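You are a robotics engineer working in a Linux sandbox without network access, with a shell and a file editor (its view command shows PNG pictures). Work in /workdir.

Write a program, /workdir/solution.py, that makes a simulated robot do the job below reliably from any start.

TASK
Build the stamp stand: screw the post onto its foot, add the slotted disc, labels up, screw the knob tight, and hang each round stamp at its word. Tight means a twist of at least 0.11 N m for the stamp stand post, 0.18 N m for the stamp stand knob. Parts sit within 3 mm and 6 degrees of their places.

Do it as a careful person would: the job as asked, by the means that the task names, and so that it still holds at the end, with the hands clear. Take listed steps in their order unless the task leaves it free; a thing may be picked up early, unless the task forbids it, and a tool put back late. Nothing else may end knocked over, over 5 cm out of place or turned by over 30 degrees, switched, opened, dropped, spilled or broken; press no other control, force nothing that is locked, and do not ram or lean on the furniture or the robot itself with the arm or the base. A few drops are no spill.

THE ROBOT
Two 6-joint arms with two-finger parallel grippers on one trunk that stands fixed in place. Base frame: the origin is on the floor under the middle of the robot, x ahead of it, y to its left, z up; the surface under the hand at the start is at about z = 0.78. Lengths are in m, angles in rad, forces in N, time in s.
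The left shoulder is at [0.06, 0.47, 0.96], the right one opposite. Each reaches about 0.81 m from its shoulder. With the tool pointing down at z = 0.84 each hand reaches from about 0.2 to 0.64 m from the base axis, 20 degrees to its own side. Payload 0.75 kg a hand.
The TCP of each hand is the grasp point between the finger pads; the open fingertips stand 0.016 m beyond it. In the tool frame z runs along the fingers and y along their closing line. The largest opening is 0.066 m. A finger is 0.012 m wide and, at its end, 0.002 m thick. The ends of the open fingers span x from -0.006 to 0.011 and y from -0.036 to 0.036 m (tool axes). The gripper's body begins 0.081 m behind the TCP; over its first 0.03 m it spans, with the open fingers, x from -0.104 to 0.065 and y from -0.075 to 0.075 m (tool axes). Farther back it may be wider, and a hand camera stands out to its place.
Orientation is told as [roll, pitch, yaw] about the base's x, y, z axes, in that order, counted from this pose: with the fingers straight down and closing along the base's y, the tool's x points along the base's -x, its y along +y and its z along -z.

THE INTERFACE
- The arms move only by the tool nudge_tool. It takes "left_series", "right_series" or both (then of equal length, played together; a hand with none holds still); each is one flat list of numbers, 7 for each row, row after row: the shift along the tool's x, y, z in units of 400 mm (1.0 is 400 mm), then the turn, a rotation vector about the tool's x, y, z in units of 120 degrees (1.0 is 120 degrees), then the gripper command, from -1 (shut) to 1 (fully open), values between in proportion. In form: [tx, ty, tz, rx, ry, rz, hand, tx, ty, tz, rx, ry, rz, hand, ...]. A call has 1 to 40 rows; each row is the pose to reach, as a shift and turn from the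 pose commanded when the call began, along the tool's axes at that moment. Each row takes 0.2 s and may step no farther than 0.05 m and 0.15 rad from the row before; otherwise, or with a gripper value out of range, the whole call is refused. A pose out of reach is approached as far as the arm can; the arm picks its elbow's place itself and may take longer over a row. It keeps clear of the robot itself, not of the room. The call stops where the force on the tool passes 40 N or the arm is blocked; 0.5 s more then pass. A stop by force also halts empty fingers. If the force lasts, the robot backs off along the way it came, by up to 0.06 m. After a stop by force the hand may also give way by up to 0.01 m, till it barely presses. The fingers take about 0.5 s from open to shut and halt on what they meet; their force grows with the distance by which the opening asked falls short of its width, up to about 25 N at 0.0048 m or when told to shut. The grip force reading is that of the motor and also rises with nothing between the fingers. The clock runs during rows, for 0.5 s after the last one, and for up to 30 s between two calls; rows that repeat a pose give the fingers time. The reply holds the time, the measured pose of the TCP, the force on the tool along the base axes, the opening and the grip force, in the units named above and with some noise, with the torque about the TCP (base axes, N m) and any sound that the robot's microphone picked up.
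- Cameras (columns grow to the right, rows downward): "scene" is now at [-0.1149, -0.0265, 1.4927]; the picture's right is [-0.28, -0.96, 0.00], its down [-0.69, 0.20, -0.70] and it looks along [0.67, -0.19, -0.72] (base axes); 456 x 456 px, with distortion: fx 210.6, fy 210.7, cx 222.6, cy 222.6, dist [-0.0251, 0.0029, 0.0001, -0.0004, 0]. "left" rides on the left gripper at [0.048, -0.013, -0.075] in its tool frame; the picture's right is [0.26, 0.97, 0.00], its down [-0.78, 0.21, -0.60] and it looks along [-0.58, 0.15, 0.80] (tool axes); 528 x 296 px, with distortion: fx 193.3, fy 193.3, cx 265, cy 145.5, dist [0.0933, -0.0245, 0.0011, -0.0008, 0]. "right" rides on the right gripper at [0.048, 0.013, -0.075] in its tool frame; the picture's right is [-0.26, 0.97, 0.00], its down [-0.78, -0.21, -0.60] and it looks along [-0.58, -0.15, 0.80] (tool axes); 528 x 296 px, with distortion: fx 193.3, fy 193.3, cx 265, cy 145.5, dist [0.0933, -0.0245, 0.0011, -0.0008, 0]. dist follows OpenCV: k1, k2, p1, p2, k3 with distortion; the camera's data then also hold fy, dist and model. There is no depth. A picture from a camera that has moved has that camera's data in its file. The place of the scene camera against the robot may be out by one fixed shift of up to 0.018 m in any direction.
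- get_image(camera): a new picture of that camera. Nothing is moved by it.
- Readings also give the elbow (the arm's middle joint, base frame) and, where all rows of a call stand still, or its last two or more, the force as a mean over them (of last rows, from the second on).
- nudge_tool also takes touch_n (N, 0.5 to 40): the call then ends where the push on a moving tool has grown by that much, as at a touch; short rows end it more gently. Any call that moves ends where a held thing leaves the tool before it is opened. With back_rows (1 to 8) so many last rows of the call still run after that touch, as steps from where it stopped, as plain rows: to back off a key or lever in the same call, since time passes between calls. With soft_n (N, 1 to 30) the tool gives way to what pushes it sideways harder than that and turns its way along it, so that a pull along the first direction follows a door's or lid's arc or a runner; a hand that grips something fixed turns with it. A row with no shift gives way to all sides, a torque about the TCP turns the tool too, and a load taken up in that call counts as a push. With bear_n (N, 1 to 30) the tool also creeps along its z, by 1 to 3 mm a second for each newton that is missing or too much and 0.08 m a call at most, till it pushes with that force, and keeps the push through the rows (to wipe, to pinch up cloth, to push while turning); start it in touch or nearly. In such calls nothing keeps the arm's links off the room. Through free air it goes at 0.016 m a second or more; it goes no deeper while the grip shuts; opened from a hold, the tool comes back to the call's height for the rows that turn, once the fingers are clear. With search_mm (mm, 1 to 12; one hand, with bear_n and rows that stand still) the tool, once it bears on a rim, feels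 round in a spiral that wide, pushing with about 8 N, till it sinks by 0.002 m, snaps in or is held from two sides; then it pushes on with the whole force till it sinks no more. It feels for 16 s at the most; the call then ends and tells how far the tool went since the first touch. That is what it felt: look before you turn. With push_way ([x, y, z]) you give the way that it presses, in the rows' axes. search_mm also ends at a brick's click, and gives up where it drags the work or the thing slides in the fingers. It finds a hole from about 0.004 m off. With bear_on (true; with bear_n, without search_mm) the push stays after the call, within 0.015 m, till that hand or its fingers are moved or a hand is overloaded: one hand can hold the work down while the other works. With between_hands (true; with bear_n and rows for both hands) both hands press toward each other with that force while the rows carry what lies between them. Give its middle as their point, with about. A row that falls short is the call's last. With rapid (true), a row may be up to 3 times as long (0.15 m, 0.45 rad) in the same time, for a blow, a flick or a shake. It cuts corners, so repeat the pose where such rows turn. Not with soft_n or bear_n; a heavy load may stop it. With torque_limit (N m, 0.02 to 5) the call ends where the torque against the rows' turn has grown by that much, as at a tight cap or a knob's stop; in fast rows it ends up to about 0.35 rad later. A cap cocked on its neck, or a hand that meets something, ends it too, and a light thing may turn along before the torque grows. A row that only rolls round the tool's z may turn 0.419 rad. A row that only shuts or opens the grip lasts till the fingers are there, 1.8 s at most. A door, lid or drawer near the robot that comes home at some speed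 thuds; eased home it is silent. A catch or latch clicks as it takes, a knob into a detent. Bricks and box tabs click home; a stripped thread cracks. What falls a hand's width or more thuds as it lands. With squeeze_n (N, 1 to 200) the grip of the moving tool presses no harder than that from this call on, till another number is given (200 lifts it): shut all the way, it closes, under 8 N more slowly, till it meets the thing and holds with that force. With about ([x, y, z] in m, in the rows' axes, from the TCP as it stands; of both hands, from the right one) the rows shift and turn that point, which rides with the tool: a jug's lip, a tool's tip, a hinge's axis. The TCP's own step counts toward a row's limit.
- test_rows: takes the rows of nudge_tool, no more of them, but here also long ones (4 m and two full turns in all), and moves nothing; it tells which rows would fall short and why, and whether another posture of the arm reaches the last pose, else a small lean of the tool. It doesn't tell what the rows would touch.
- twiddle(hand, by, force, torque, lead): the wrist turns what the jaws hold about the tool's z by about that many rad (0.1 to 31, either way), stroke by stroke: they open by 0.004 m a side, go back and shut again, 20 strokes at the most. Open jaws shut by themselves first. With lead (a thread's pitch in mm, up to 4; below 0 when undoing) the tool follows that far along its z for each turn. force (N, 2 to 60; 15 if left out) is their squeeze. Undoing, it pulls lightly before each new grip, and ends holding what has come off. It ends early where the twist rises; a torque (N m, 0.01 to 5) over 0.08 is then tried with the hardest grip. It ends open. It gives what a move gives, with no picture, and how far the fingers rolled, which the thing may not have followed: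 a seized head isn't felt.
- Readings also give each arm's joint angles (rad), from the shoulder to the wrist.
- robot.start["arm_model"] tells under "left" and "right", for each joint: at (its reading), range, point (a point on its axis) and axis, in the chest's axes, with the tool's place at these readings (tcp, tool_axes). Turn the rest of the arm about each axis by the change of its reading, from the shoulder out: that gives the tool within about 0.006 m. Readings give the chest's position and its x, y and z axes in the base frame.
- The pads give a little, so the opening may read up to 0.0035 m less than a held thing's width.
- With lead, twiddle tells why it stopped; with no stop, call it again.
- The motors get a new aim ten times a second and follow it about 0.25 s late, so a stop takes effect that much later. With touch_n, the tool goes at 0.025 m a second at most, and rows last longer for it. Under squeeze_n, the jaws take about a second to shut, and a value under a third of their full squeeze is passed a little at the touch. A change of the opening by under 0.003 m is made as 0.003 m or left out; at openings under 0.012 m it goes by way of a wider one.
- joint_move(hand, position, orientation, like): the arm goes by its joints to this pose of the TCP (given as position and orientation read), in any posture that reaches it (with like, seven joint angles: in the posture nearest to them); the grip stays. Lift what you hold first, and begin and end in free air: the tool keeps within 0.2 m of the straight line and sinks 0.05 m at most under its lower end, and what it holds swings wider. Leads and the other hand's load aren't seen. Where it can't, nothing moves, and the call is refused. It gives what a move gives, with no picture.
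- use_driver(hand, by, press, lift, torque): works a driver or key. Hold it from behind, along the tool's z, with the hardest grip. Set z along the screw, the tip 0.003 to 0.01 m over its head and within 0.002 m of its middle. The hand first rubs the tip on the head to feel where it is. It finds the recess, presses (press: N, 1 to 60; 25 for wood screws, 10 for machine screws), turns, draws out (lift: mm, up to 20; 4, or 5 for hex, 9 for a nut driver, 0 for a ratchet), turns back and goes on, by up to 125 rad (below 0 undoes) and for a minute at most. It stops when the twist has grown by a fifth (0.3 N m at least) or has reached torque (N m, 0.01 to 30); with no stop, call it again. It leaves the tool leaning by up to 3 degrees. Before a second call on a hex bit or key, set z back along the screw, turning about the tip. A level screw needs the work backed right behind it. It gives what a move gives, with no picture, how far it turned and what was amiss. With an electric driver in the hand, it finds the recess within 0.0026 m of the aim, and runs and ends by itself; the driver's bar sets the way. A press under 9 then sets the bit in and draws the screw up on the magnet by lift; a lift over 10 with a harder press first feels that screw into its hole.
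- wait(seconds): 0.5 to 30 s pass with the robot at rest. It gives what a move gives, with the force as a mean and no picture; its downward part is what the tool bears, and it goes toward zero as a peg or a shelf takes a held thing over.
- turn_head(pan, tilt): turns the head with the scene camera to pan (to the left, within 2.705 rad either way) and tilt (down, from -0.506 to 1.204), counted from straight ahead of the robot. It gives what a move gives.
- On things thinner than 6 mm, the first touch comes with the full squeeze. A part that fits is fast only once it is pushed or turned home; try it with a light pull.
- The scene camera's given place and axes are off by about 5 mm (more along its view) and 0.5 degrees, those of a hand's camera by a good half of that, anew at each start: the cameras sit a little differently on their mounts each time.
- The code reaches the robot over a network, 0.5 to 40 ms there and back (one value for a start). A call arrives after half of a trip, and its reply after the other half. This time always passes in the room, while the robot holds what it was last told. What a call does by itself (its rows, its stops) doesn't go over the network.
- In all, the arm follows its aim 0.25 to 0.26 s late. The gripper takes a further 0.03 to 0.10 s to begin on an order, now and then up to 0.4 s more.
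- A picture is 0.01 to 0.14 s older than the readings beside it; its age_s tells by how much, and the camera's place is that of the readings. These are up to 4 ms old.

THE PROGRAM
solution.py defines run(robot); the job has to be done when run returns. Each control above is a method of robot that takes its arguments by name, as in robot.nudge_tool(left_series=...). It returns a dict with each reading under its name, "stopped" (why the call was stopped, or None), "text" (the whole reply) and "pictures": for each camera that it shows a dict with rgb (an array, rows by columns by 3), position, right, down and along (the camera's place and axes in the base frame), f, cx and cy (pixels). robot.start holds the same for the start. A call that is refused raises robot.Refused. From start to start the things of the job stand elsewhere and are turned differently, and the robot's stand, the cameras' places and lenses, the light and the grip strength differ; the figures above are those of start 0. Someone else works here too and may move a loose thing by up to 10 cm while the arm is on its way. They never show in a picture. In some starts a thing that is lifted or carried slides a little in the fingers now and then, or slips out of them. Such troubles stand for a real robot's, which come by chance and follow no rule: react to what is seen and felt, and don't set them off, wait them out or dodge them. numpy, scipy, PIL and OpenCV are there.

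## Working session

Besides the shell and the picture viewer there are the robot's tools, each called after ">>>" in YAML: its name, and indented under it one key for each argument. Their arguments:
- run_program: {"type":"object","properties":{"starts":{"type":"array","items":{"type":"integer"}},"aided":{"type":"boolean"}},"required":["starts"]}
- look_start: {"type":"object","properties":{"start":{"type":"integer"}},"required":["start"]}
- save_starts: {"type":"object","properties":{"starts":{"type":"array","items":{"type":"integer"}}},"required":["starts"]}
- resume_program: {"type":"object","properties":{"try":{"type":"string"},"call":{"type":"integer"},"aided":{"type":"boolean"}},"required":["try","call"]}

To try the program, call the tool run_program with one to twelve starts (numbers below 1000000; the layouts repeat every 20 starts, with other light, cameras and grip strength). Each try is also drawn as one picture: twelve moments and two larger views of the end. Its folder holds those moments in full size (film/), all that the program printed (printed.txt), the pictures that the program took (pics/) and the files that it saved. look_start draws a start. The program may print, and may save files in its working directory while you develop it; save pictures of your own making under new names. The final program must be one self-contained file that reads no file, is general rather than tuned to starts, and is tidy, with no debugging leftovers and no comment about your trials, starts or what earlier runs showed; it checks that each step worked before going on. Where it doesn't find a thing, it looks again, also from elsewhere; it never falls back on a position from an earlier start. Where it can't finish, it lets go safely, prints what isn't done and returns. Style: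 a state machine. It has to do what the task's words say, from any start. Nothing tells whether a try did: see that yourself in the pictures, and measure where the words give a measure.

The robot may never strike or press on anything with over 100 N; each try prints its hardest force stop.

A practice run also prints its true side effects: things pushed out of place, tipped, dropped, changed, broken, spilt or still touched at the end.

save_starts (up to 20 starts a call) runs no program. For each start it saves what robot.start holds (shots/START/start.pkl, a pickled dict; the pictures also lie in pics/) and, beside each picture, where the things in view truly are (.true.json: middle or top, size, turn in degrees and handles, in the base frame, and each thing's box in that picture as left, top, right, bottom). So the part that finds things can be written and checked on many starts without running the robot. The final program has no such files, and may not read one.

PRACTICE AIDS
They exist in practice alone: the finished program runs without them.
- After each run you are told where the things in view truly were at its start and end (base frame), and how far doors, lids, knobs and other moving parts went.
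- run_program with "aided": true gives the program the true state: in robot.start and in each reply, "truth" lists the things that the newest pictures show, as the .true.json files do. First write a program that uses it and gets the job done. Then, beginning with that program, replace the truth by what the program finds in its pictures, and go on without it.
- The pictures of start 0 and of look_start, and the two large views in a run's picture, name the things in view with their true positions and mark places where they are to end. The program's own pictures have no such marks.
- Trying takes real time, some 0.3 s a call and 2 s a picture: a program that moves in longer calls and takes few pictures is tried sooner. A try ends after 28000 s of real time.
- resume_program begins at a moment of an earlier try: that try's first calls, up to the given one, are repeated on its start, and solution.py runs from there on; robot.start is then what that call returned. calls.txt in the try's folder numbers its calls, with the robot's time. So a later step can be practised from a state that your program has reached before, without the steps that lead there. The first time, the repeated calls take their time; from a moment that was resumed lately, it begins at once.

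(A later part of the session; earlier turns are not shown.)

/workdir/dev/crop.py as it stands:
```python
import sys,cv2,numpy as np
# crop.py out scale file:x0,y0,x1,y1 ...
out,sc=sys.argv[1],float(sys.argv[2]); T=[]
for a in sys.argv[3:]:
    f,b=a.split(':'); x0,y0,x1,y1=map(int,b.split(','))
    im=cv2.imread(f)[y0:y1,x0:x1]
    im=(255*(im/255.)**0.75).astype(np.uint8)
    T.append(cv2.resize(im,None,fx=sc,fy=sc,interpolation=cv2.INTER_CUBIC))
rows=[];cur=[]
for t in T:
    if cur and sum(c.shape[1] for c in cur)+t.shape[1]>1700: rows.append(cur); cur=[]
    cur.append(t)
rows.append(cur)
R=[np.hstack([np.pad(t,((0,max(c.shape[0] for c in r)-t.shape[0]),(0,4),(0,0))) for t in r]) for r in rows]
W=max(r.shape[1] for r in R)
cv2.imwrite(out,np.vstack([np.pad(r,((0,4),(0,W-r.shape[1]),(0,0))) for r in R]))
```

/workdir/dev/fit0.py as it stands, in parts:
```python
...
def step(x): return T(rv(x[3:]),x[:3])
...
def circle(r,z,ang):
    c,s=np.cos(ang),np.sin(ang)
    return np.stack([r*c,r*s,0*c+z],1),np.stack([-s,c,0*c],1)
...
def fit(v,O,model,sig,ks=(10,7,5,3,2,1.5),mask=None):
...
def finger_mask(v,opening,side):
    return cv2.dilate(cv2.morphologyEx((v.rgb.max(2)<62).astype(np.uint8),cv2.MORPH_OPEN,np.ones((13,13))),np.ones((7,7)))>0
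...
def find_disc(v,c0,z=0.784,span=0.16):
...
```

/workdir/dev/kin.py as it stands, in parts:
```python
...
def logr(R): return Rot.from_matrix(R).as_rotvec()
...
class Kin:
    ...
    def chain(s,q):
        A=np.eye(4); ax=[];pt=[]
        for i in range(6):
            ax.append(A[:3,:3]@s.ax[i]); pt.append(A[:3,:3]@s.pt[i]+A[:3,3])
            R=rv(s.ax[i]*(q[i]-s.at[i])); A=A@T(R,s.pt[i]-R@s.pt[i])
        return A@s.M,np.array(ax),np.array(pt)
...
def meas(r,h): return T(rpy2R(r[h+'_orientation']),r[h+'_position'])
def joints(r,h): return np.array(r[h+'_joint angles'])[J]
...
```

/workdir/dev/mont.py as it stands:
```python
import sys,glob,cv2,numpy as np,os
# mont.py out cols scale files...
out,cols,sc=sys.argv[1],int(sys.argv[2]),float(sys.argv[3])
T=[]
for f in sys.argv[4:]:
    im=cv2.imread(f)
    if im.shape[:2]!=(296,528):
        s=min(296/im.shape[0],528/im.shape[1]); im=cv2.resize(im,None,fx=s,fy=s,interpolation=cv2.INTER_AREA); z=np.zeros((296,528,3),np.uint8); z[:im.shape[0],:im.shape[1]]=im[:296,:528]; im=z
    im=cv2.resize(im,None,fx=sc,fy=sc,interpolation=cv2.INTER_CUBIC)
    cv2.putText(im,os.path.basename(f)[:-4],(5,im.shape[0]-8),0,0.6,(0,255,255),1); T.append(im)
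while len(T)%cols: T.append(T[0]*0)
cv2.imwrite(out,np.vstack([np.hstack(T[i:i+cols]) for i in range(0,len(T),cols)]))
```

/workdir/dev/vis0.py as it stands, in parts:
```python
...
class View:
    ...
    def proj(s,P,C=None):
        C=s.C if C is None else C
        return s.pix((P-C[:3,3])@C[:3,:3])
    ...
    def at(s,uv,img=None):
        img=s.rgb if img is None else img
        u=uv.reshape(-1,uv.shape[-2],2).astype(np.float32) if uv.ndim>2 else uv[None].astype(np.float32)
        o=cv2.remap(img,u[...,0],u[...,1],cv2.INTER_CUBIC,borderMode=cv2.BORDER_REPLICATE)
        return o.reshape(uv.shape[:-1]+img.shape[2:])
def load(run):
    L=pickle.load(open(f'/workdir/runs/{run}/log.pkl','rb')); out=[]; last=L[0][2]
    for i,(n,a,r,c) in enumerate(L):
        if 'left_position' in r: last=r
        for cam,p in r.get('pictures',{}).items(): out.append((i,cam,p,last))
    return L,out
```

```bash
cd /workdir; ls runs dev; cat > dev/t3.py <<'E'
from vis0 import *
for run in ['005_start6','005_start15']:
    L,P=load(run); prev=None
    for i,(n,a,r,c) in enumerate(L):
        f=[t['centre'] for t in r.get('truth',[]) if t['name']=='stamp stand foot']
        if 'right_position' in r: last=r
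        if f and f[0]!=prev: print(run,i,n,last['time_s'],f[0],last['right_position'],last['left_position']); prev=f[0]
E
cd dev; python3 t3.py; cd ..; python3 dev/mont.py v/a.png 4 0.9 $(ls runs/005_start0/pics/*right.png | tail -17 | head -14) $(ls runs/005_start0/pics/*left.png | tail -15 | head -10)
```

```text
dev:
__pycache__
an1.py
crop.py
fit0.py
kin.py
mont.py
t1.py
t2.py
vis0.py

runs:
002_start1
003_start0
004_start0
004_start20
005_start0
005_start15
005_start4
005_start6
005_start6 0 start 0.0 [0.324, -0.165, 0.797] [0.3889, -0.3453, 1.0776] [0.3521, 0.0354, 1.0115]
005_start6 55 nudge_tool 60.6 [0.279, -0.126, 0.797] [0.326, -0.168, 0.8689] [0.3262, 0.2004, 1.0191]
005_start6 57 nudge_tool 61.9 [0.274, -0.121, 0.797] [0.3232, -0.1671, 0.9432] [0.3262, 0.2004, 1.0192]
005_start15 0 start 0.0 [0.323, -0.177, 0.797] [0.3349, -0.3333, 1.1249] [0.29, -0.005, 0.9926]
005_start15 55 nudge_tool 60.6 [0.374, -0.16, 0.797] [0.3233, -0.178, 0.8675] [0.3308, 0.1994, 1.0189]
```

View /workdir/v/a.png

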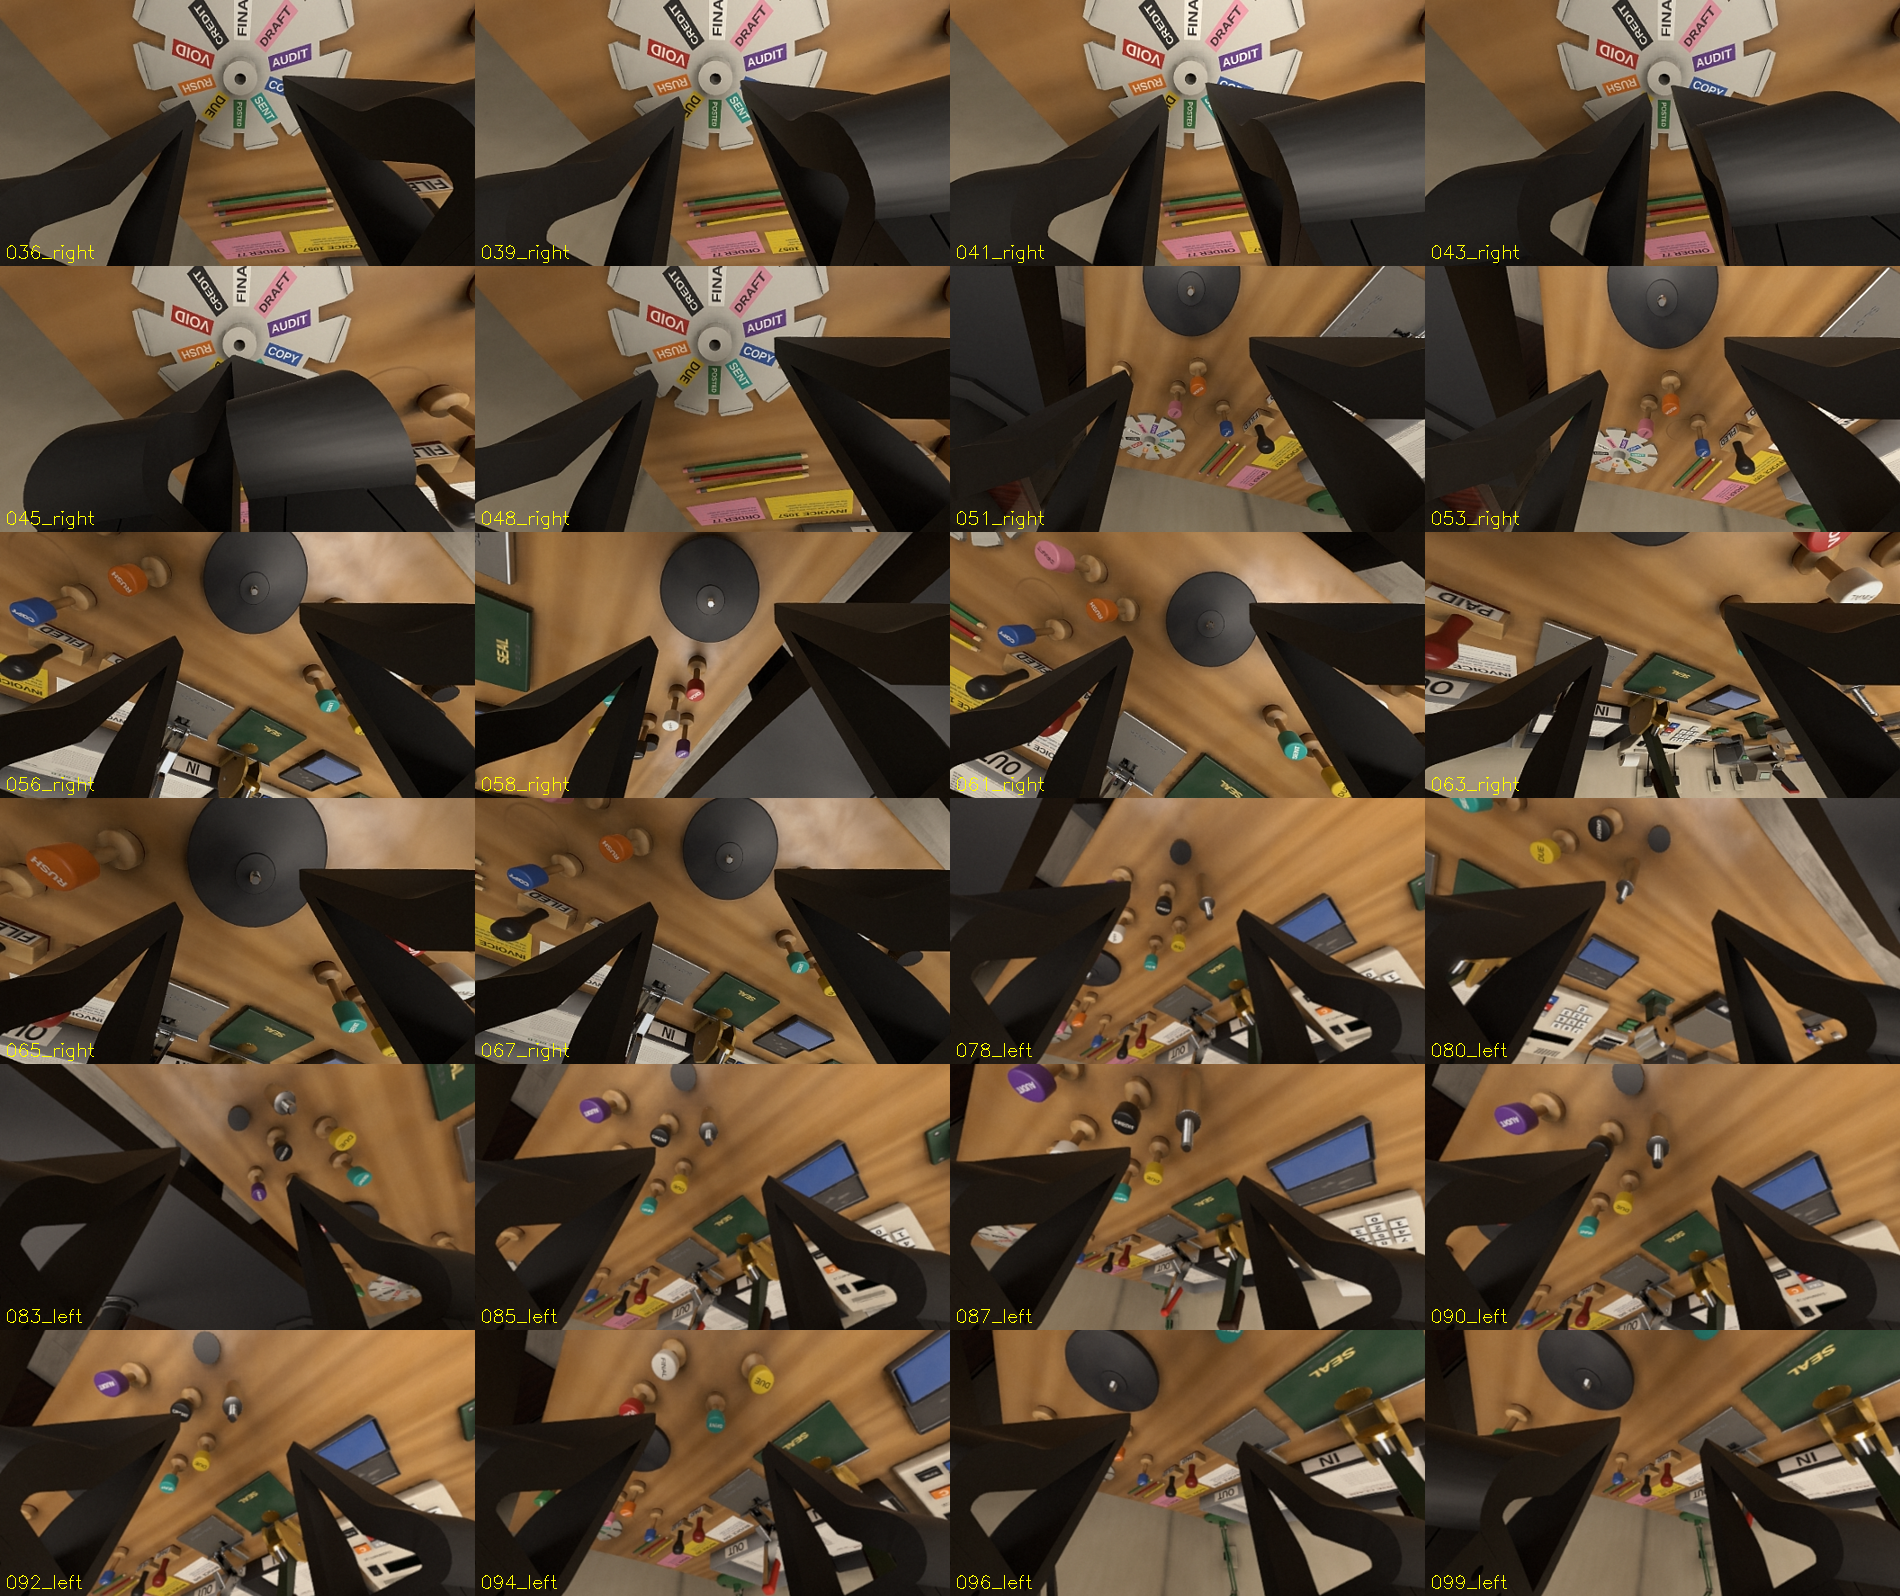

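```bash
cd /workdir/dev; sed -i 's/^G=dict.*/G=dict(t=4.2,ra=24.15,rb=56.1,hw=5.95,s0=62.05,sw=5.55,hub=13.,hubz=20.,hole=4.25,rim=84.,lipz=5.6)/' fit0.py; cat > t4.py <<'E'
from fit0 import *
np.set_printoptions(precision=1,suppress=True,linewidth=200)
import json
out={}
for run in ['004_start0','004_start20','005_start0','005_start4','005_start6','005_start15']:
    L,P=load(run); P=[p for p in P if p[1]=='right']
    s=int(run.split('start')[1])%20
    d=[t for t in json.load(open(f'/workdir/shots/{s}/pics/000_scene.true.json'))['things'] if 'disc' in t['name']][0]
    c=np.array(d['centre']); obs=[]
    for k,(i,cam,p,r) in enumerate(P[:22]):
        v=View(p); W=find_disc(v,c); mk=finger_mask(v,0,0)
        f=fit(v,inv(v.C)@W,disc_edges,[.01,.01,.01,.1,.1,.1],ks=(5,4,3,3,2,2,1.5,1.2,1.2),mask=mk)
        if f is None: continue
        W2=v.C@f['O']; y=np.degrees(logr(W2[:3,:3])[2]); n=np.round((d['yaw']-y+(18))/36)
        Z=T(rv([0,0,n*np.pi/5]),[0,0,0]); f['O']=f['O']@Z
        A=np.kron(np.eye(2),Z[:3,:3]); f['H']=A.T@f['H']@A
        ok=np.median(np.abs(f['r']))<0.22 and len(f['r'])>90
        if ok: obs.append((i,f['O'],f['H'],v.C,r))
    out[run]=(L[0][2],c,d['yaw'],obs); print(run,len(obs))
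pickle.dump(out,open('discobs.pkl','wb'))
E
python3 t4.py; cat > t5.py <<'E'
from fit0 import *
from scipy.optimize import least_squares
np.set_printoptions(precision=1,suppress=True,linewidth=220)
out=pickle.load(open('discobs.pkl','rb'))
def torques(k,q):
    M,ax,pt=k.chain(q)
    ms=[(0.8,(pt[1]+pt[2])/2,1),(0.4,pt[2]*.6+pt[4]*.4,2),(0.4,pt[3]*.4+pt[4]*.6,3),(0.12,pt[4]*.6+pt[5]*.4,4),(0.65,M[:3,3]-0.10*M[:3,2]-0.01*M[:3,0],5)]
    tau=np.zeros(6)
    for m,p,l in ms:
        for j in range(l+1): tau[j]+=ax[j]@np.cross(p-pt[j],[0,0,-9.81*m])
    return tau
for run,(st,c,yaw,obs) in out.items():
    k=Kin(st,'right'); v=View(st['pictures']['right'])
    qs=[k.ik(meas(r,'right'),joints(r,'right')) for i,O,H,C,r in obs]
    taus=[torques(k,q) for q in qs]
    X0=inv(meas(st,'right'))@v.C
    W0=obs[0][3]@obs[0][1]; y0=np.arctan2(W0[1,0],W0[0,0])
    def errs(x):
        x=x*1e-3
        X=step(x[:6])@X0; W=T(rv([0,0,y0+x[8]]),[c[0]+x[6],c[1]+x[7],0.78]); E=[]
        for q,tau,(i,O,H,C,r) in zip(qs,taus,obs):
            Cm=k.fk(q+x[9:15]+x[15:21]*tau)@X
            D=inv(O)@inv(Cm)@W; E.append(np.r_[D[:3,3],logr(D[:3,:3])])
        return np.array(E)
    sig=np.r_[[3]*3,[6]*3,.4,.4,100,[30]*6,[1e-3,20,20,50,50,1e-3]]
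    def fun(x): return np.r_[(errs(x)/[.0004,.0004,.0004,.003,.003,.002]).ravel(),x/sig]
    s=least_squares(fun,np.zeros(21),loss='soft_l1'); x=s.x
    print(run,'hand-eye',x[:6],'W',x[6:9],'off',x[9:15],'comp',x[16:20])
    E=errs(x)*1000
    if run in sys.argv:
        for e,q,t in zip(E,qs,taus): print('   ',e,np.round(q,2).tolist(),np.round(t,2).tolist())
    print('   rms',np.sqrt((E**2).mean(0)))
E
python3 t5.py 005_start0 005_start6
```

```text
004_start0 20
004_start20 21
005_start0 18
005_start4 18
005_start6 18
005_start15 18
004_start0 hand-eye [-4.5 -1.8  1.3  2.5 -3.7  0.3] W [-3.4  0.  11.6] off [ 18.9  23.  -29.9 -38.2  48.2   9.3] comp [  0.5   3.1 -15.    3.5]
   rms [0.2 0.4 0.2 2.  1.5 0.7]
004_start20 hand-eye [ 2.4 -0.2 -0.7 -0.9  4.3  0.3] W [-3.5  0.  13.4] off [ 19.9  40.5 -30.3 -38.3  56.6   8.4] comp [-4.1  1.5 10.9 29.7]
   rms [0.8 0.7 0.5 2.3 3.  1.5]
005_start0 hand-eye [-4.6 -1.2  4.2  4.6 -2.9  0.1] W [-6.9  0.  14.3] off [ 16.4  10.7 -15.7 -35.7  56.6   3.7] comp [-0.4  1.1 -2.6  1.8]
    [-0.5  0.7  0.2  3.5  3.  -0.5] [0.46, -0.13, 1.78, 0.0, 1.51, 0.45] [0.0, 4.18, 3.8, 0.03, 0.05, -0.0]
    [-0.   0.8  0.3 -0.6 -0.1  0. ] [-0.07, -0.19, 2.02, 0.01, 1.32, -0.0] [0.0, 3.74, 3.69, -0.01, 0.06, 0.0]
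    [ 0.2  0.2  0.3 -3.1  0.4 -0.6] [-0.07, 0.08, 1.99, 0.01, 1.37, -0.0] [0.0, 4.78, 3.17, -0.0, -0.14, 0.0]
    [ 0.1 -0.1 -0.3 -1.7  2.9 -1.2] [0.11, -0.0, 2.11, -0.28, 1.2, -0.99] [0.0, 4.29, 3.16, 0.11, -0.09, 0.0]
    [ 0.2  0.  -0.7 -4.9  1.7 -0.9] [0.08, -0.22, 2.34, -0.28, 0.84, -2.18] [0.0, 3.16, 3.3, 0.08, 0.08, 0.0]
    [ 0.1  0.1 -0.2 -0.5  1.6  0.7] [-0.07, -0.11, 2.18, 0.0, 1.07, -1.31] [0.0, 3.83, 3.31, -0.06, 0.02, -0.0]
    [ 0.3  0.3 -0.2 -5.2 -4.4  1.1] [-0.07, -0.11, 2.18, 0.01, 1.07, 1.29] [0.0, 3.83, 3.32, 0.05, 0.02, 0.0]
    [ -0.    0.2  -0.3 -10.3   0.4   0.4] [-0.07, -0.11, 2.18, 0.01, 1.07, 2.5] [0.0, 3.76, 3.25, 0.03, -0.05, -0.0]
    [-0.   0.1 -0.2 -2.5 -1.7 -0.2] [-0.08, -0.14, 2.26, 0.0, 1.32, -0.02] [0.0, 3.4, 3.06, -0.0, -0.14, 0.0]
    [ 0.1 -0.1 -0.  -2.5 -1.  -0.5] [-0.07, 0.01, 2.28, 0.01, 0.85, -0.0] [0.0, 4.12, 2.89, -0.0, 0.06, 0.0]
    [-0.  -0.1  0.2 -3.1 -2.   0.3] [-0.07, 0.02, 2.28, 0.01, 0.84, -0.01] [0.0, 4.13, 2.89, -0.0, 0.07, 0.0]
    [-0.  -0.1  0.1 -1.4 -1.2 -0.1] [-0.07, 0.02, 2.28, 0.01, 0.84, -0.01] [0.0, 4.13, 2.89, -0.0, 0.07, 0.0]
    [-0.  -0.1  0.2 -2.6 -1.8 -0.8] [-0.07, 0.02, 2.28, 0.01, 0.84, -0.01] [0.0, 4.13, 2.89, -0.0, 0.07, 0.0]
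    [-0.  -0.2  0.1 -3.  -2.2 -1. ] [-0.07, 0.02, 2.28, 0.01, 0.84, -0.01] [0.0, 4.13, 2.89, -0.01, 0.07, 0.0]
    [-0.1 -0.1  0.1 -2.5 -0.8  0.6] [-0.07, 0.02, 2.28, 0.01, 0.84, -0.0] [0.0, 4.13, 2.89, -0.0, 0.07, 0.0]
    [-0.1 -0.   0.1 -1.9 -1.3  0. ] [-0.07, 0.02, 2.28, 0.01, 0.84, -0.0] [0.0, 4.13, 2.89, -0.0, 0.07, 0.0]
    [-0.  -0.4  0.2  3.   7.8  1.4] [0.83, 0.19, 1.64, -0.0, 1.31, 1.79] [0.0, 5.83, 3.62, 0.06, -0.01, 0.0]
    [ 0.6 -0.6 -0.4  0.8  3.8  1.5] [0.83, 0.23, 1.71, -0.0, 1.2, 1.8] [0.0, 5.93, 3.5, 0.06, -0.01, 0.0]
   rms [0.2 0.3 0.3 3.7 2.8 0.8]
005_start4 hand-eye [-1.5  3.3 -3.7  0.8  1.6 -1.1] W [ 0.8 -0.  60.2] off [ -9.4 -12.4  11.9  23.3  -9.4 -71. ] comp [ 1.1 -2.7 16.8  5. ]
   rms [0.2 0.4 0.1 1.7 1.5 1. ]
005_start6 hand-eye [-0.1  0.6  2.5 -0.7  1.8  0.5] W [ 1.4  0.  -3.7] off [ 10.4  -4.4   5.2 -20.7  -4.2  12.3] comp [ 0.6 -2.   7.   1.8]
    [ 0.1 -0.7  0.5 -2.3 -1.5 -0.1] [0.36, -0.02, 1.53, 0.0, 1.64, 0.36] [0.0, 4.85, 3.8, 0.02, 0.05, -0.0]
    [ 0.  -0.2  0.2  3.2 -1.6 -0.5] [0.13, -0.03, 1.85, 0.0, 1.33, 0.01] [0.0, 4.67, 3.7, -0.0, 0.06, 0.0]
    [-0.  -0.1 -0.   2.   0.4  0.2] [0.12, 0.22, 1.79, 0.01, 1.43, -0.0] [0.0, 5.64, 3.27, -0.0, -0.14, 0.0]
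    [ 0.1 -0.   0.1  2.8  0.3 -0.9] [0.28, 0.14, 1.93, -0.29, 1.23, -1.02] [0.0, 5.17, 3.23, 0.11, -0.08, 0.0]
    [ 0.2  0.1  0.   1.6 -0.7  0.6] [0.24, -0.06, 2.18, -0.28, 0.84, -2.21] [0.0, 4.11, 3.31, 0.08, 0.08, 0.0]
    [ 0.1 -0.3 -0.1 -0.2 -0.9  0.1] [0.12, 0.04, 2.01, 0.0, 1.09, -1.31] [0.0, 4.72, 3.36, -0.06, 0.02, -0.0]
    [ 0.  -0.2 -0.1  0.3  0.2  0.4] [0.12, 0.04, 2.0, 0.01, 1.1, 1.29] [0.0, 4.74, 3.37, 0.05, 0.02, 0.0]
    [ 0.1  0.1  0.   2.2  0.5 -0.4] [0.12, 0.04, 2.0, 0.01, 1.1, 2.49] [0.0, 4.68, 3.3, 0.03, -0.05, -0.0]
    [-0.1  0.1 -0.1  0.1 -0.6 -0.4] [0.15, 0.01, 2.08, 0.01, 1.35, 0.02] [0.0, 4.33, 3.1, -0.01, -0.15, 0.0]
    [ 0.   0.1 -0.1  1.1  1.7 -0.2] [0.12, 0.14, 2.1, 0.0, 0.9, 0.0] [0.0, 4.97, 3.01, -0.0, 0.07, 0.0]
    [-0.   0.2  0.   0.2  0.8 -0.6] [0.12, 0.14, 2.1, 0.01, 0.9, -0.0] [0.0, 4.97, 3.01, -0.0, 0.07, 0.0]
    [ 0.1  0.3 -0.1  1.5  1.   0.6] [0.12, 0.14, 2.09, 0.01, 0.9, -0.0] [0.0, 4.98, 3.02, -0.0, 0.07, 0.0]
    [-0.1  0.3 -0.   1.8  0.7 -0.7] [0.12, 0.14, 2.09, 0.01, 0.9, -0.01] [0.0, 4.99, 3.02, -0.0, 0.07, 0.0]
    [-0.1  0.2 -0.1  2.1  0.1 -0.6] [0.12, 0.14, 2.09, 0.01, 0.9, -0.01] [0.0, 4.99, 3.02, -0.0, 0.07, 0.0]
    [-0.1  0.3  0.   0.9  2.2  0. ] [0.12, 0.15, 2.09, 0.0, 0.9, -0.0] [0.0, 5.0, 3.02, -0.0, 0.07, 0.0]
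    [ 0.1 -0.1 -0.   0.5  1.7 -0.4] [0.12, 0.15, 2.09, 0.01, 0.9, -0.0] [0.0, 5.0, 3.02, -0.0, 0.07, 0.0]
    [-0.3 -0.1  0.1  1.6  0.7  2.3] [0.86, 0.17, 1.66, -0.01, 1.31, 1.8] [0.0, 5.74, 3.62, 0.06, -0.01, 0.0]
    [ 0.3 -0.2 -0.4  1.8 -1.7  1.5] [0.86, 0.22, 1.72, -0.01, 1.19, 1.8] [0.0, 5.88, 3.5, 0.06, -0.01, 0.0]
   rms [0.1 0.2 0.2 1.7 1.1 0.8]
005_start15 hand-eye [ 5.7  1.1 -7.9 -2.4  7.4  0.5] W [ -1.4  -0.  -24.5] off [-15.8   3.5  -2.3  37.7  15.9  12.6] comp [-0.2 -0.7  4.   1.3]
   rms [0.2 0.2 0.1 1.9 2.1 1.3]
```

```bash
cd /workdir; ls runs/005_start4/pics | grep png | tr '\n' ' '; python3 dev/crop.py v/a.png 4 runs/005_start0/pics/065_right.png:10,0,390,150 runs/005_start4/pics/087_left.png:170,0,370,130 runs/005_start6/pics/087_left.png:170,0,370,130 runs/005_start15/pics/087_left.png:170,0,370,130 runs/005_start4/pics/090_left.png:170,0,370,130
```

```text
000_left.png 000_right.png 000_scene.png 002_left.png 003_scene.png 005_right.png 007_right.png 010_right.png 012_right.png 015_right.png 017_right.png 020_right.png 022_right.png 025_right.png 027_right.png 029_right.png 032_right.png 034_right.png 036_right.png 039_right.png 041_right.png 043_right.png 045_right.png 048_right.png 051_right.png 053_right.png 056_right.png 058_right.png 061_right.png 063_right.png 065_right.png 067_right.png 070_right.png 072_right.png 074_right.png 078_left.png 080_left.png 083_left.png 085_left.png 087_left.png 089_left.png 092_left.png 094_left.png 096_left.png 098_left.png 101_left.png 103_left.png 105_left.png 107_left.png 110_left.png [ WARN:0@0.035] global loadsave.cpp:275 findDecoder imread_('runs/005_start4/pics/090_left.png'): can't open/read file: check file path/integrity
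Traceback (most recent call last):
  File "/workdir/dev/crop.py", line 6, in <module>
    im=cv2.imread(f)[y0:y1,x0:x1]
       ~~~~~~~~~~~~~^^^^^^^^^^^^^
TypeError: 'NoneType' object is not subscriptable
```

View /workdir/v/a.png

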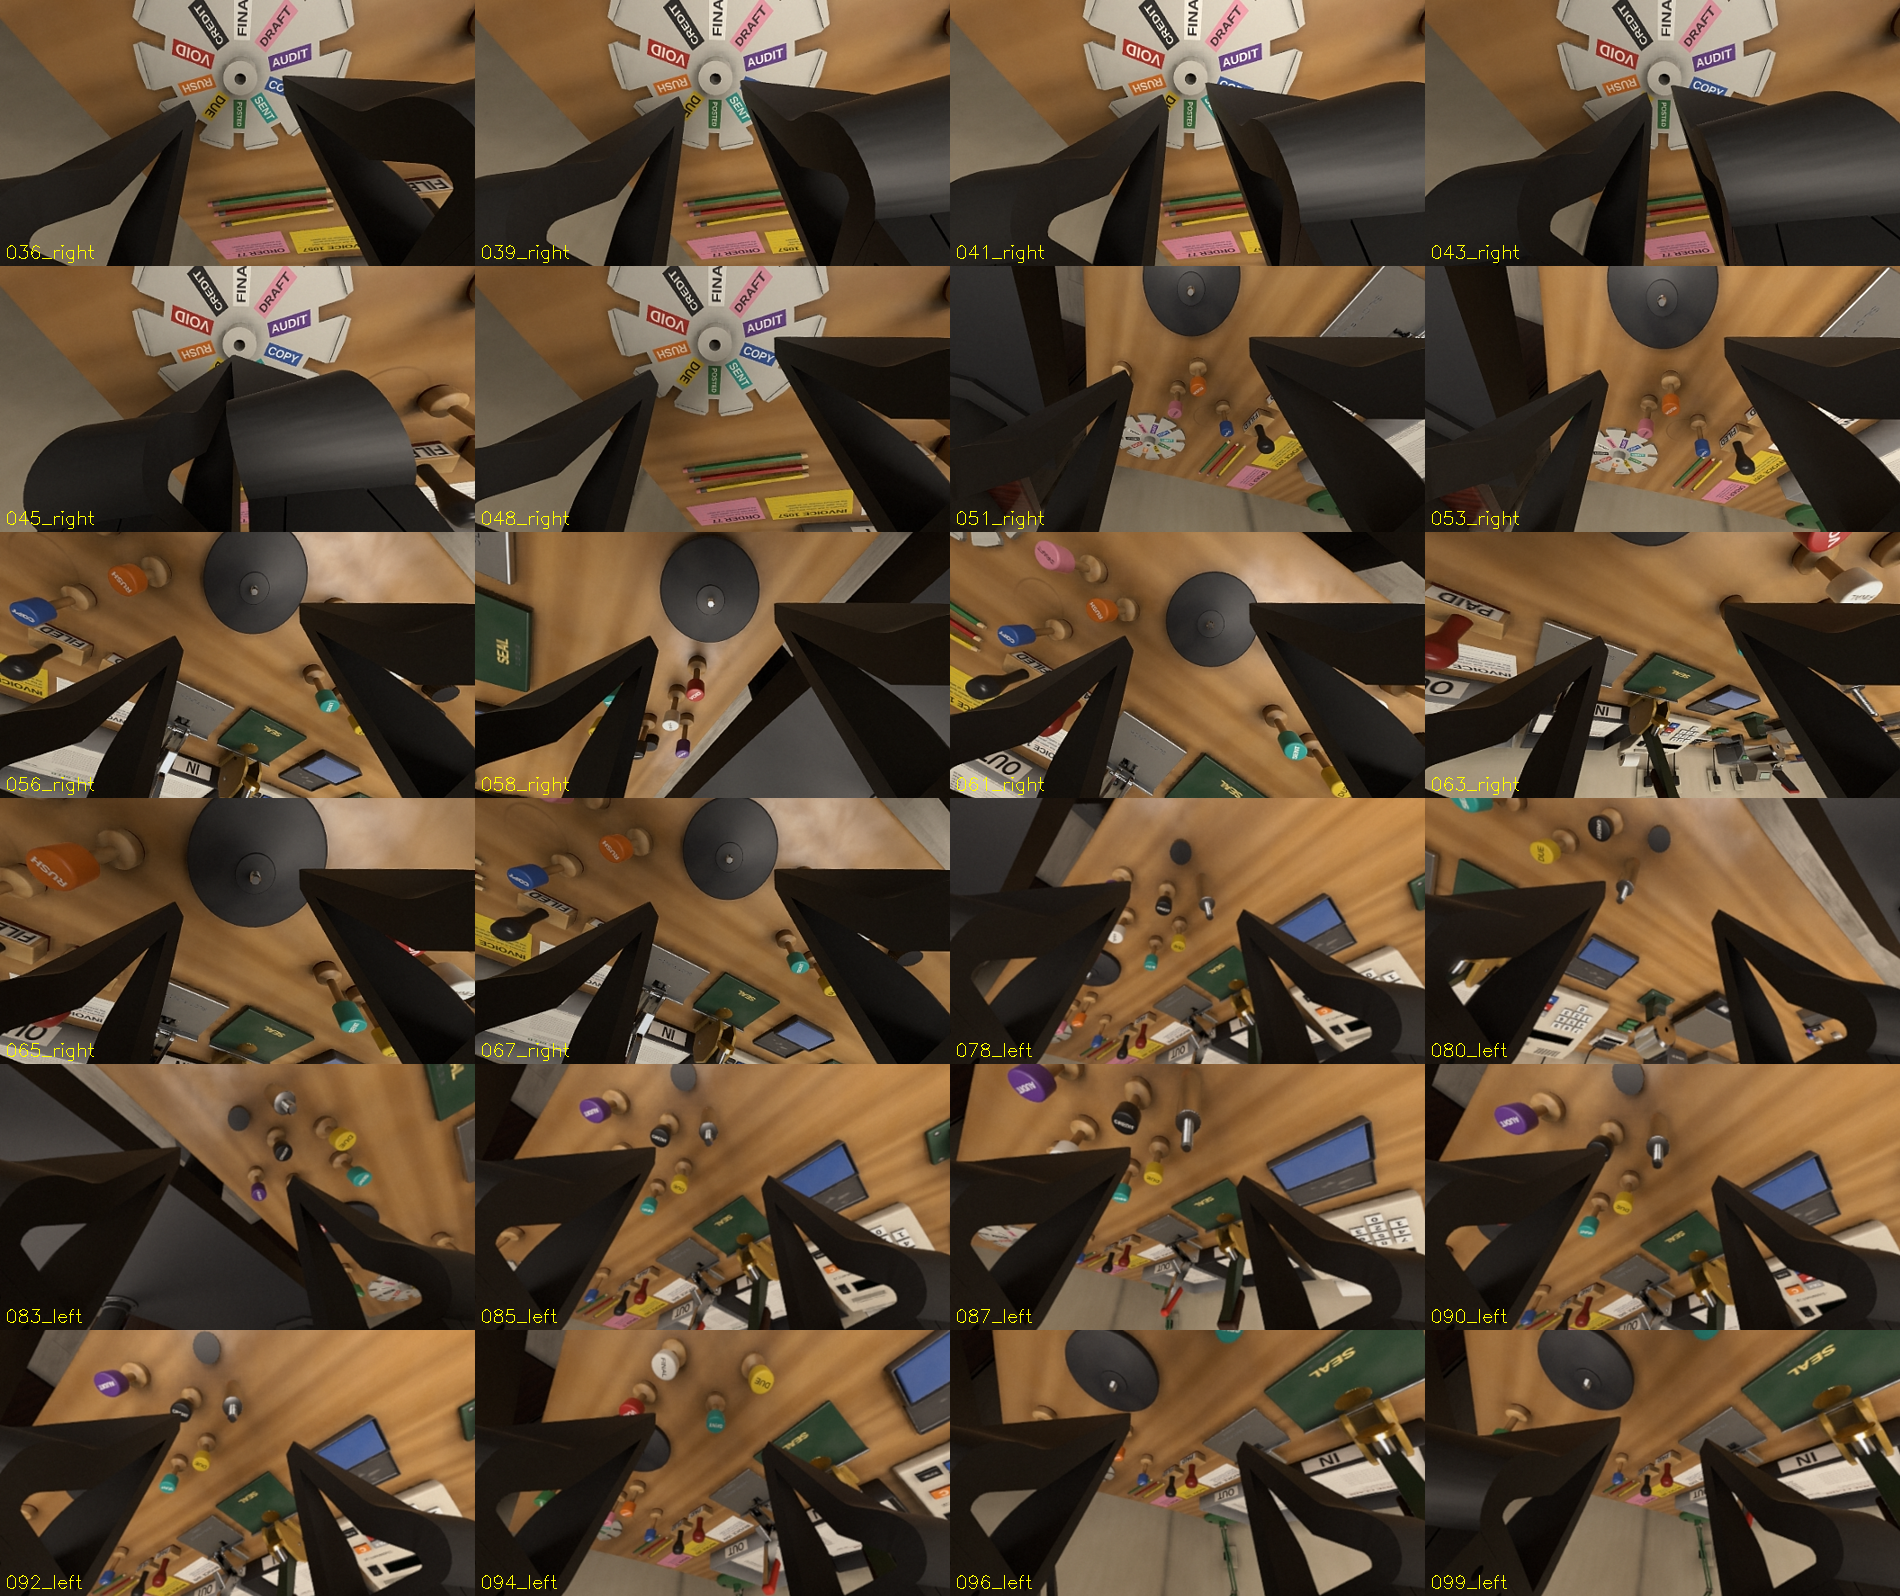

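```bash
cd /workdir; rm v/a.png; A=""; for s in 4 6 15; do A="$A $(ls runs/005_start$s/pics/*left.png | sed -n 7p):190,0,340,125"; done; python3 dev/crop.py v/a.png 3.6 $A runs/005_start0/pics/065_right.png:10,0,390,150 && echo ok
```

```text
ok
```

View /workdir/v/a.png

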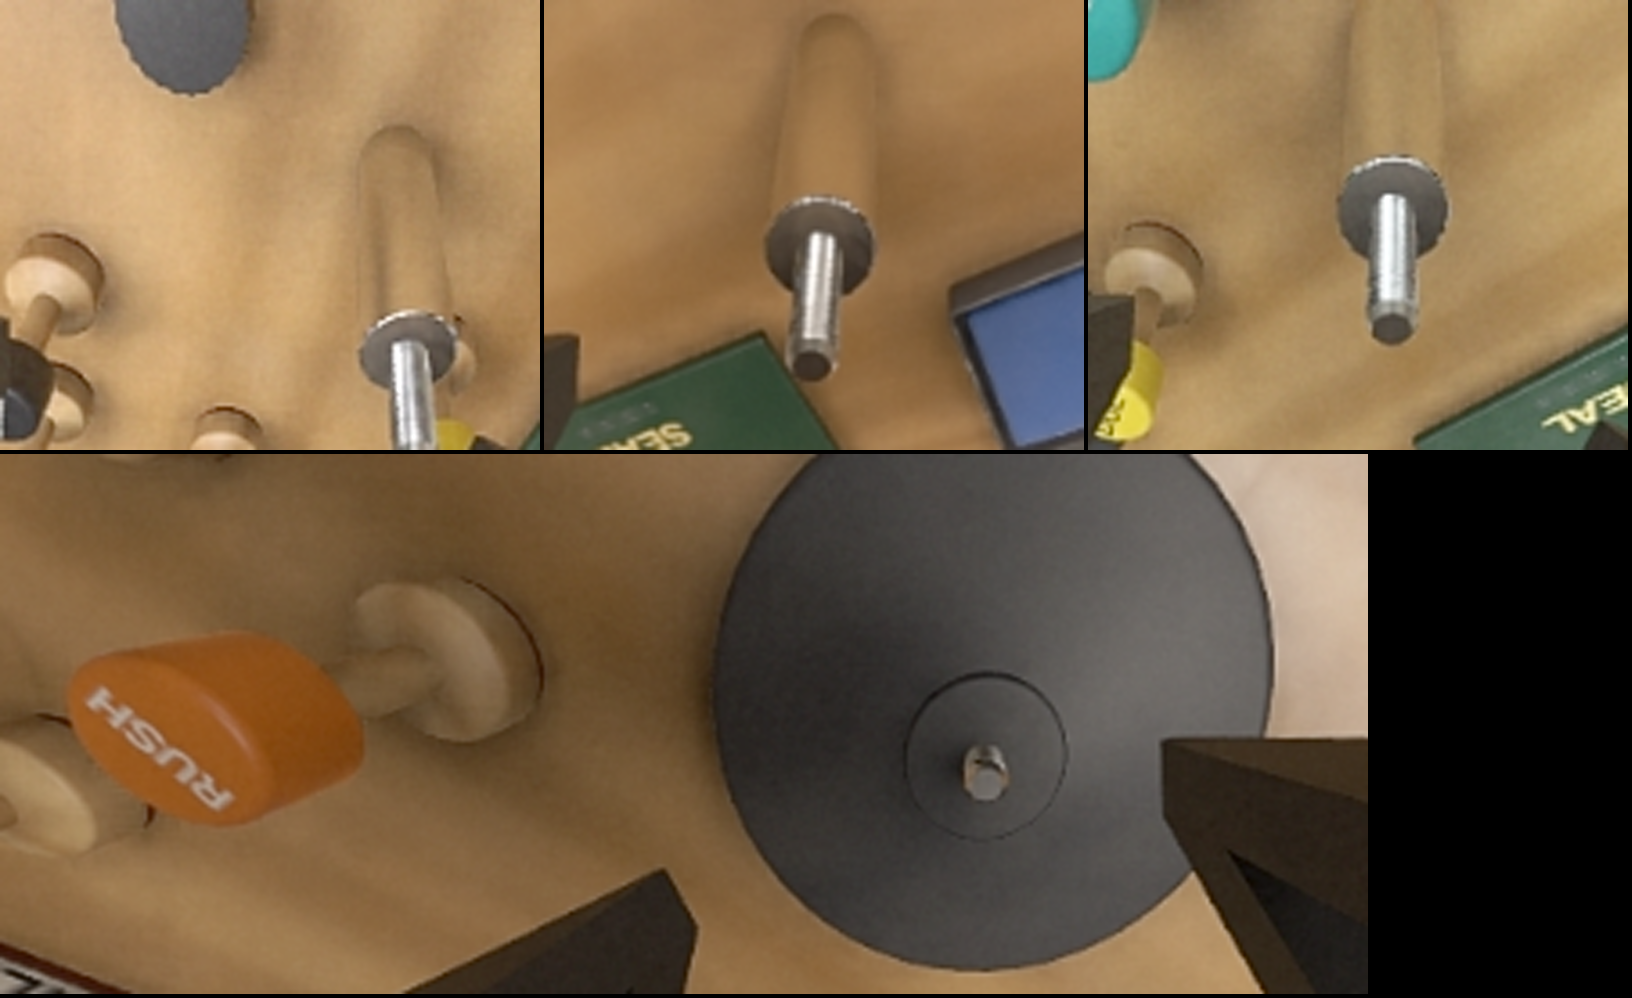

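```bash
cd /workdir/dev; cat > t6.py <<'E'
from fit0 import *
import json,colorsys
np.set_printoptions(precision=2,suppress=True,linewidth=220)
S={}; tiles={}
for s in range(20):
    st=pickle.load(open(f'/workdir/shots/{s}/start.pkl','rb'))
    for cam in ['scene','left','right']:
        v=View(st['pictures'][cam]); th=json.load(open(f'/workdir/shots/{s}/pics/000_{cam}.true.json'))['things']
        hsv=cv2.cvtColor(v.rgb/255,cv2.COLOR_RGB2HSV)
        g=np.stack(np.meshgrid(np.arange(.3,.5,.005),np.arange(-.45,.2,.005),[.78]),-1).reshape(-1,3)
        uv=v.proj(g); ok=(uv[:,0]>0)&(uv[:,0]<v.w)&(uv[:,1]>0)&(uv[:,1]<v.h); c=v.at(uv[ok]); h=v.at(uv[ok],hsv)
        wood=np.median(c[(h[:,0]>15)&(h[:,0]<45)&(h[:,1]>.35)&(h[:,2]>.25)],0)
        S.setdefault('wood',[]).append((wood,wood,cam))
        for t in th:
            n=t['name']
            if not(n.endswith(' stamp') or 'stand' in n or 'disc' in n) or 'rubber' in n or 'post'==n[-4:]: continue
            b=np.array(t['box'],float)
            if b[0]<2 or b[1]<2 or b[2]>v.w-3 or b[3]>v.h-3: continue
            c=np.array(t['centre']); sz=np.array(t['size']); a=np.arange(16)*np.pi/8
            r=sz[0]/2
            pts=np.vstack([circle(r,0.78,a)[0],circle(r if 'stand' in n or 'disc' in n else .011,0.78+(sz[2] if r<0.05 else .005),a)[0]])+[c[0],c[1],0]
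            u=v.proj(pts); off=(b[:2]+b[2:])/2-(u.min(0)+u.max(0))/2
            rr,z=(0.007,0.78+sz[2]-0.005) if r<0.05 else (0.04,0.795) if r<0.06 else (0.06,0.784)
            u=v.proj(circle(rr,z,a)[0]+[c[0],c[1],0])+off
            col=np.median(v.at(u),0)
            if col.max()<45 and not('credit' in n or 'stand' in n): continue
            S.setdefault(n,[]).append((col,wood,cam))
W=np.array([w for w,_,_ in S['wood']]); print('wood',np.percentile(W,[2,50,98],axis=0), np.percentile(W/W[:,1:2],[2,50,98],axis=0))
for n,L in S.items():
    for sel in [('scene',),('left','right')]:
        C=np.array([c for c,w,cam in L if cam in sel]); Wd=np.array([w for c,w,cam in L if cam in sel])
        hsv=cv2.cvtColor((C/255).astype(np.float32)[None],cv2.COLOR_RGB2HSV)[0]; h=hsv[:,0]; h=np.where(h>345,h-360,h)
        print('%-17s %-5s %3d'%(n,sel[0],len(C)),'H',np.percentile(h,[10,50,90]).round(),'S',np.percentile(hsv[:,1],[10,50,90]),'V/wood',np.percentile(C.max(1)/Wd.max(1),[10,50,90]),'rgb',np.median(C/Wd.max(1)[:,None],0))
E
python3 t6.py
```

```text
Traceback (most recent call last):
  File "/workdir/dev/t6.py", line 17, in <module>
    b=np.array(t['box'],float)
               ~^^^^^^^
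KeyError: 'box'
```

```bash
cd /workdir/dev; sed -i "s/if not(n.endswith(' stamp')/if 'box' not in t or not(n.endswith(' stamp')/" t6.py; python3 t6.py
```

```text
wood [[129.59  92.94  53.44]
 [166.43 117.3   68.28]
 [198.14 145.12  92.52]] [[1.27 1.   0.54]
 [1.39 1.   0.58]
 [1.49 1.   0.65]]
wood              scene  20 H [29. 31. 33.] S [0.55 0.6  0.63] V/wood [1. 1. 1.] rgb [1.  0.7 0.4]
wood              left   40 H [29. 31. 33.] S [0.52 0.57 0.61] V/wood [1. 1. 1.] rgb [1.   0.72 0.43]
stamp stand foot  scene  20 H [ 4. 24. 52.] S [0.05 0.13 0.18] V/wood [0.32 0.34 0.38] rgb [0.34 0.32 0.3 ]
stamp stand foot  left   14 H [ 22.  32. 238.] S [0.05 0.14 0.25] V/wood [0.3  0.34 0.42] rgb [0.34 0.33 0.32]
slotted disc      scene  20 H [28. 34. 44.] S [0.08 0.2  0.24] V/wood [1.01 1.09 1.24] rgb [1.09 1.01 0.88]
slotted disc      left   13 H [31. 39. 51.] S [0.08 0.17 0.23] V/wood [1.02 1.08 1.13] rgb [1.08 1.02 0.89]
void stamp        scene  20 H [ 7.  9. 10.] S [0.62 0.72 0.78] V/wood [0.77 0.92 1.04] rgb [0.92 0.32 0.25]
void stamp        left   16 H [4. 5. 9.] S [0.57 0.68 0.75] V/wood [0.76 0.95 1.11] rgb [0.95 0.33 0.29]
rush stamp        scene  20 H [23. 25. 26.] S [0.7  0.75 0.78] V/wood [1.17 1.27 1.38] rgb [1.27 0.71 0.31]
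rush stamp        left   19 H [24. 25. 27.] S [0.62 0.71 0.81] V/wood [1.22 1.36 1.45] rgb [1.36 0.81 0.41]
due stamp         scene  20 H [42. 45. 50.] S [0.69 0.78 0.82] V/wood [1.1  1.21 1.32] rgb [1.21 0.97 0.28]
due stamp         left   22 H [44. 46. 50.] S [0.68 0.74 0.78] V/wood [1.   1.27 1.52] rgb [1.27 1.1  0.33]
posted stamp      scene  20 H [ 82.  88. 109.] S [0.37 0.4  0.47] V/wood [0.64 0.76 0.85] rgb [0.57 0.76 0.45]
posted stamp      left    3 H [109. 111. 122.] S [0.41 0.46 0.46] V/wood [0.56 0.76 0.83] rgb [0.46 0.76 0.46]
sent stamp        scene  19 H [137. 156. 169.] S [0.32 0.39 0.46] V/wood [0.59 0.76 0.92] rgb [0.47 0.76 0.65]
sent stamp        left   20 H [119. 167. 176.] S [0.39 0.53 0.6 ] V/wood [0.48 0.89 1.01] rgb [0.4  0.89 0.8 ]
copy stamp        scene  20 H [229. 236. 253.] S [0.25 0.36 0.45] V/wood [0.62 0.7  0.79] rgb [0.44 0.47 0.7 ]
copy stamp        left   18 H [219. 223. 225.] S [0.44 0.49 0.57] V/wood [0.76 0.89 1.04] rgb [0.46 0.58 0.89]
audit stamp       scene  20 H [282. 297. 309.] S [0.35 0.41 0.47] V/wood [0.56 0.65 0.7 ] rgb [0.62 0.37 0.64]
audit stamp       left   10 H [269. 283. 291.] S [0.29 0.37 0.43] V/wood [0.57 0.82 0.94] rgb [0.74 0.54 0.82]
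draft stamp       scene  20 H [-8. -2.  2.] S [0.32 0.37 0.41] V/wood [1.21 1.33 1.4 ] rgb [1.33 0.84 0.86]
draft stamp       left   11 H [-13.  -7. 341.] S [0.28 0.35 0.37] V/wood [1.37 1.39 1.58] rgb [1.39 0.93 1.  ]
final stamp       scene  20 H [30. 34. 43.] S [0.07 0.16 0.23] V/wood [1.12 1.33 1.47] rgb [1.33 1.21 1.05]
final stamp       left   11 H [33. 37. 49.] S [0.08 0.16 0.21] V/wood [0.99 1.27 1.41] rgb [1.27 1.26 1.13]
credit stamp      scene  20 H [22. 29. 33.] S [0.4  0.5  0.62] V/wood [0.26 0.33 0.42] rgb [0.33 0.24 0.16]
credit stamp      left   17 H [21. 28. 39.] S [0.06 0.17 0.29] V/wood [0.27 0.39 0.58] rgb [0.39 0.34 0.3 ]
stamp stand knob  scene  20 H [12. 26. 34.] S [0.09 0.18 0.28] V/wood [0.29 0.31 0.34] rgb [0.31 0.28 0.26]
stamp stand knob  left   16 H [18. 27. 36.] S [0.07 0.11 0.43] V/wood [0.32 0.41 0.47] rgb [0.41 0.39 0.38]
```

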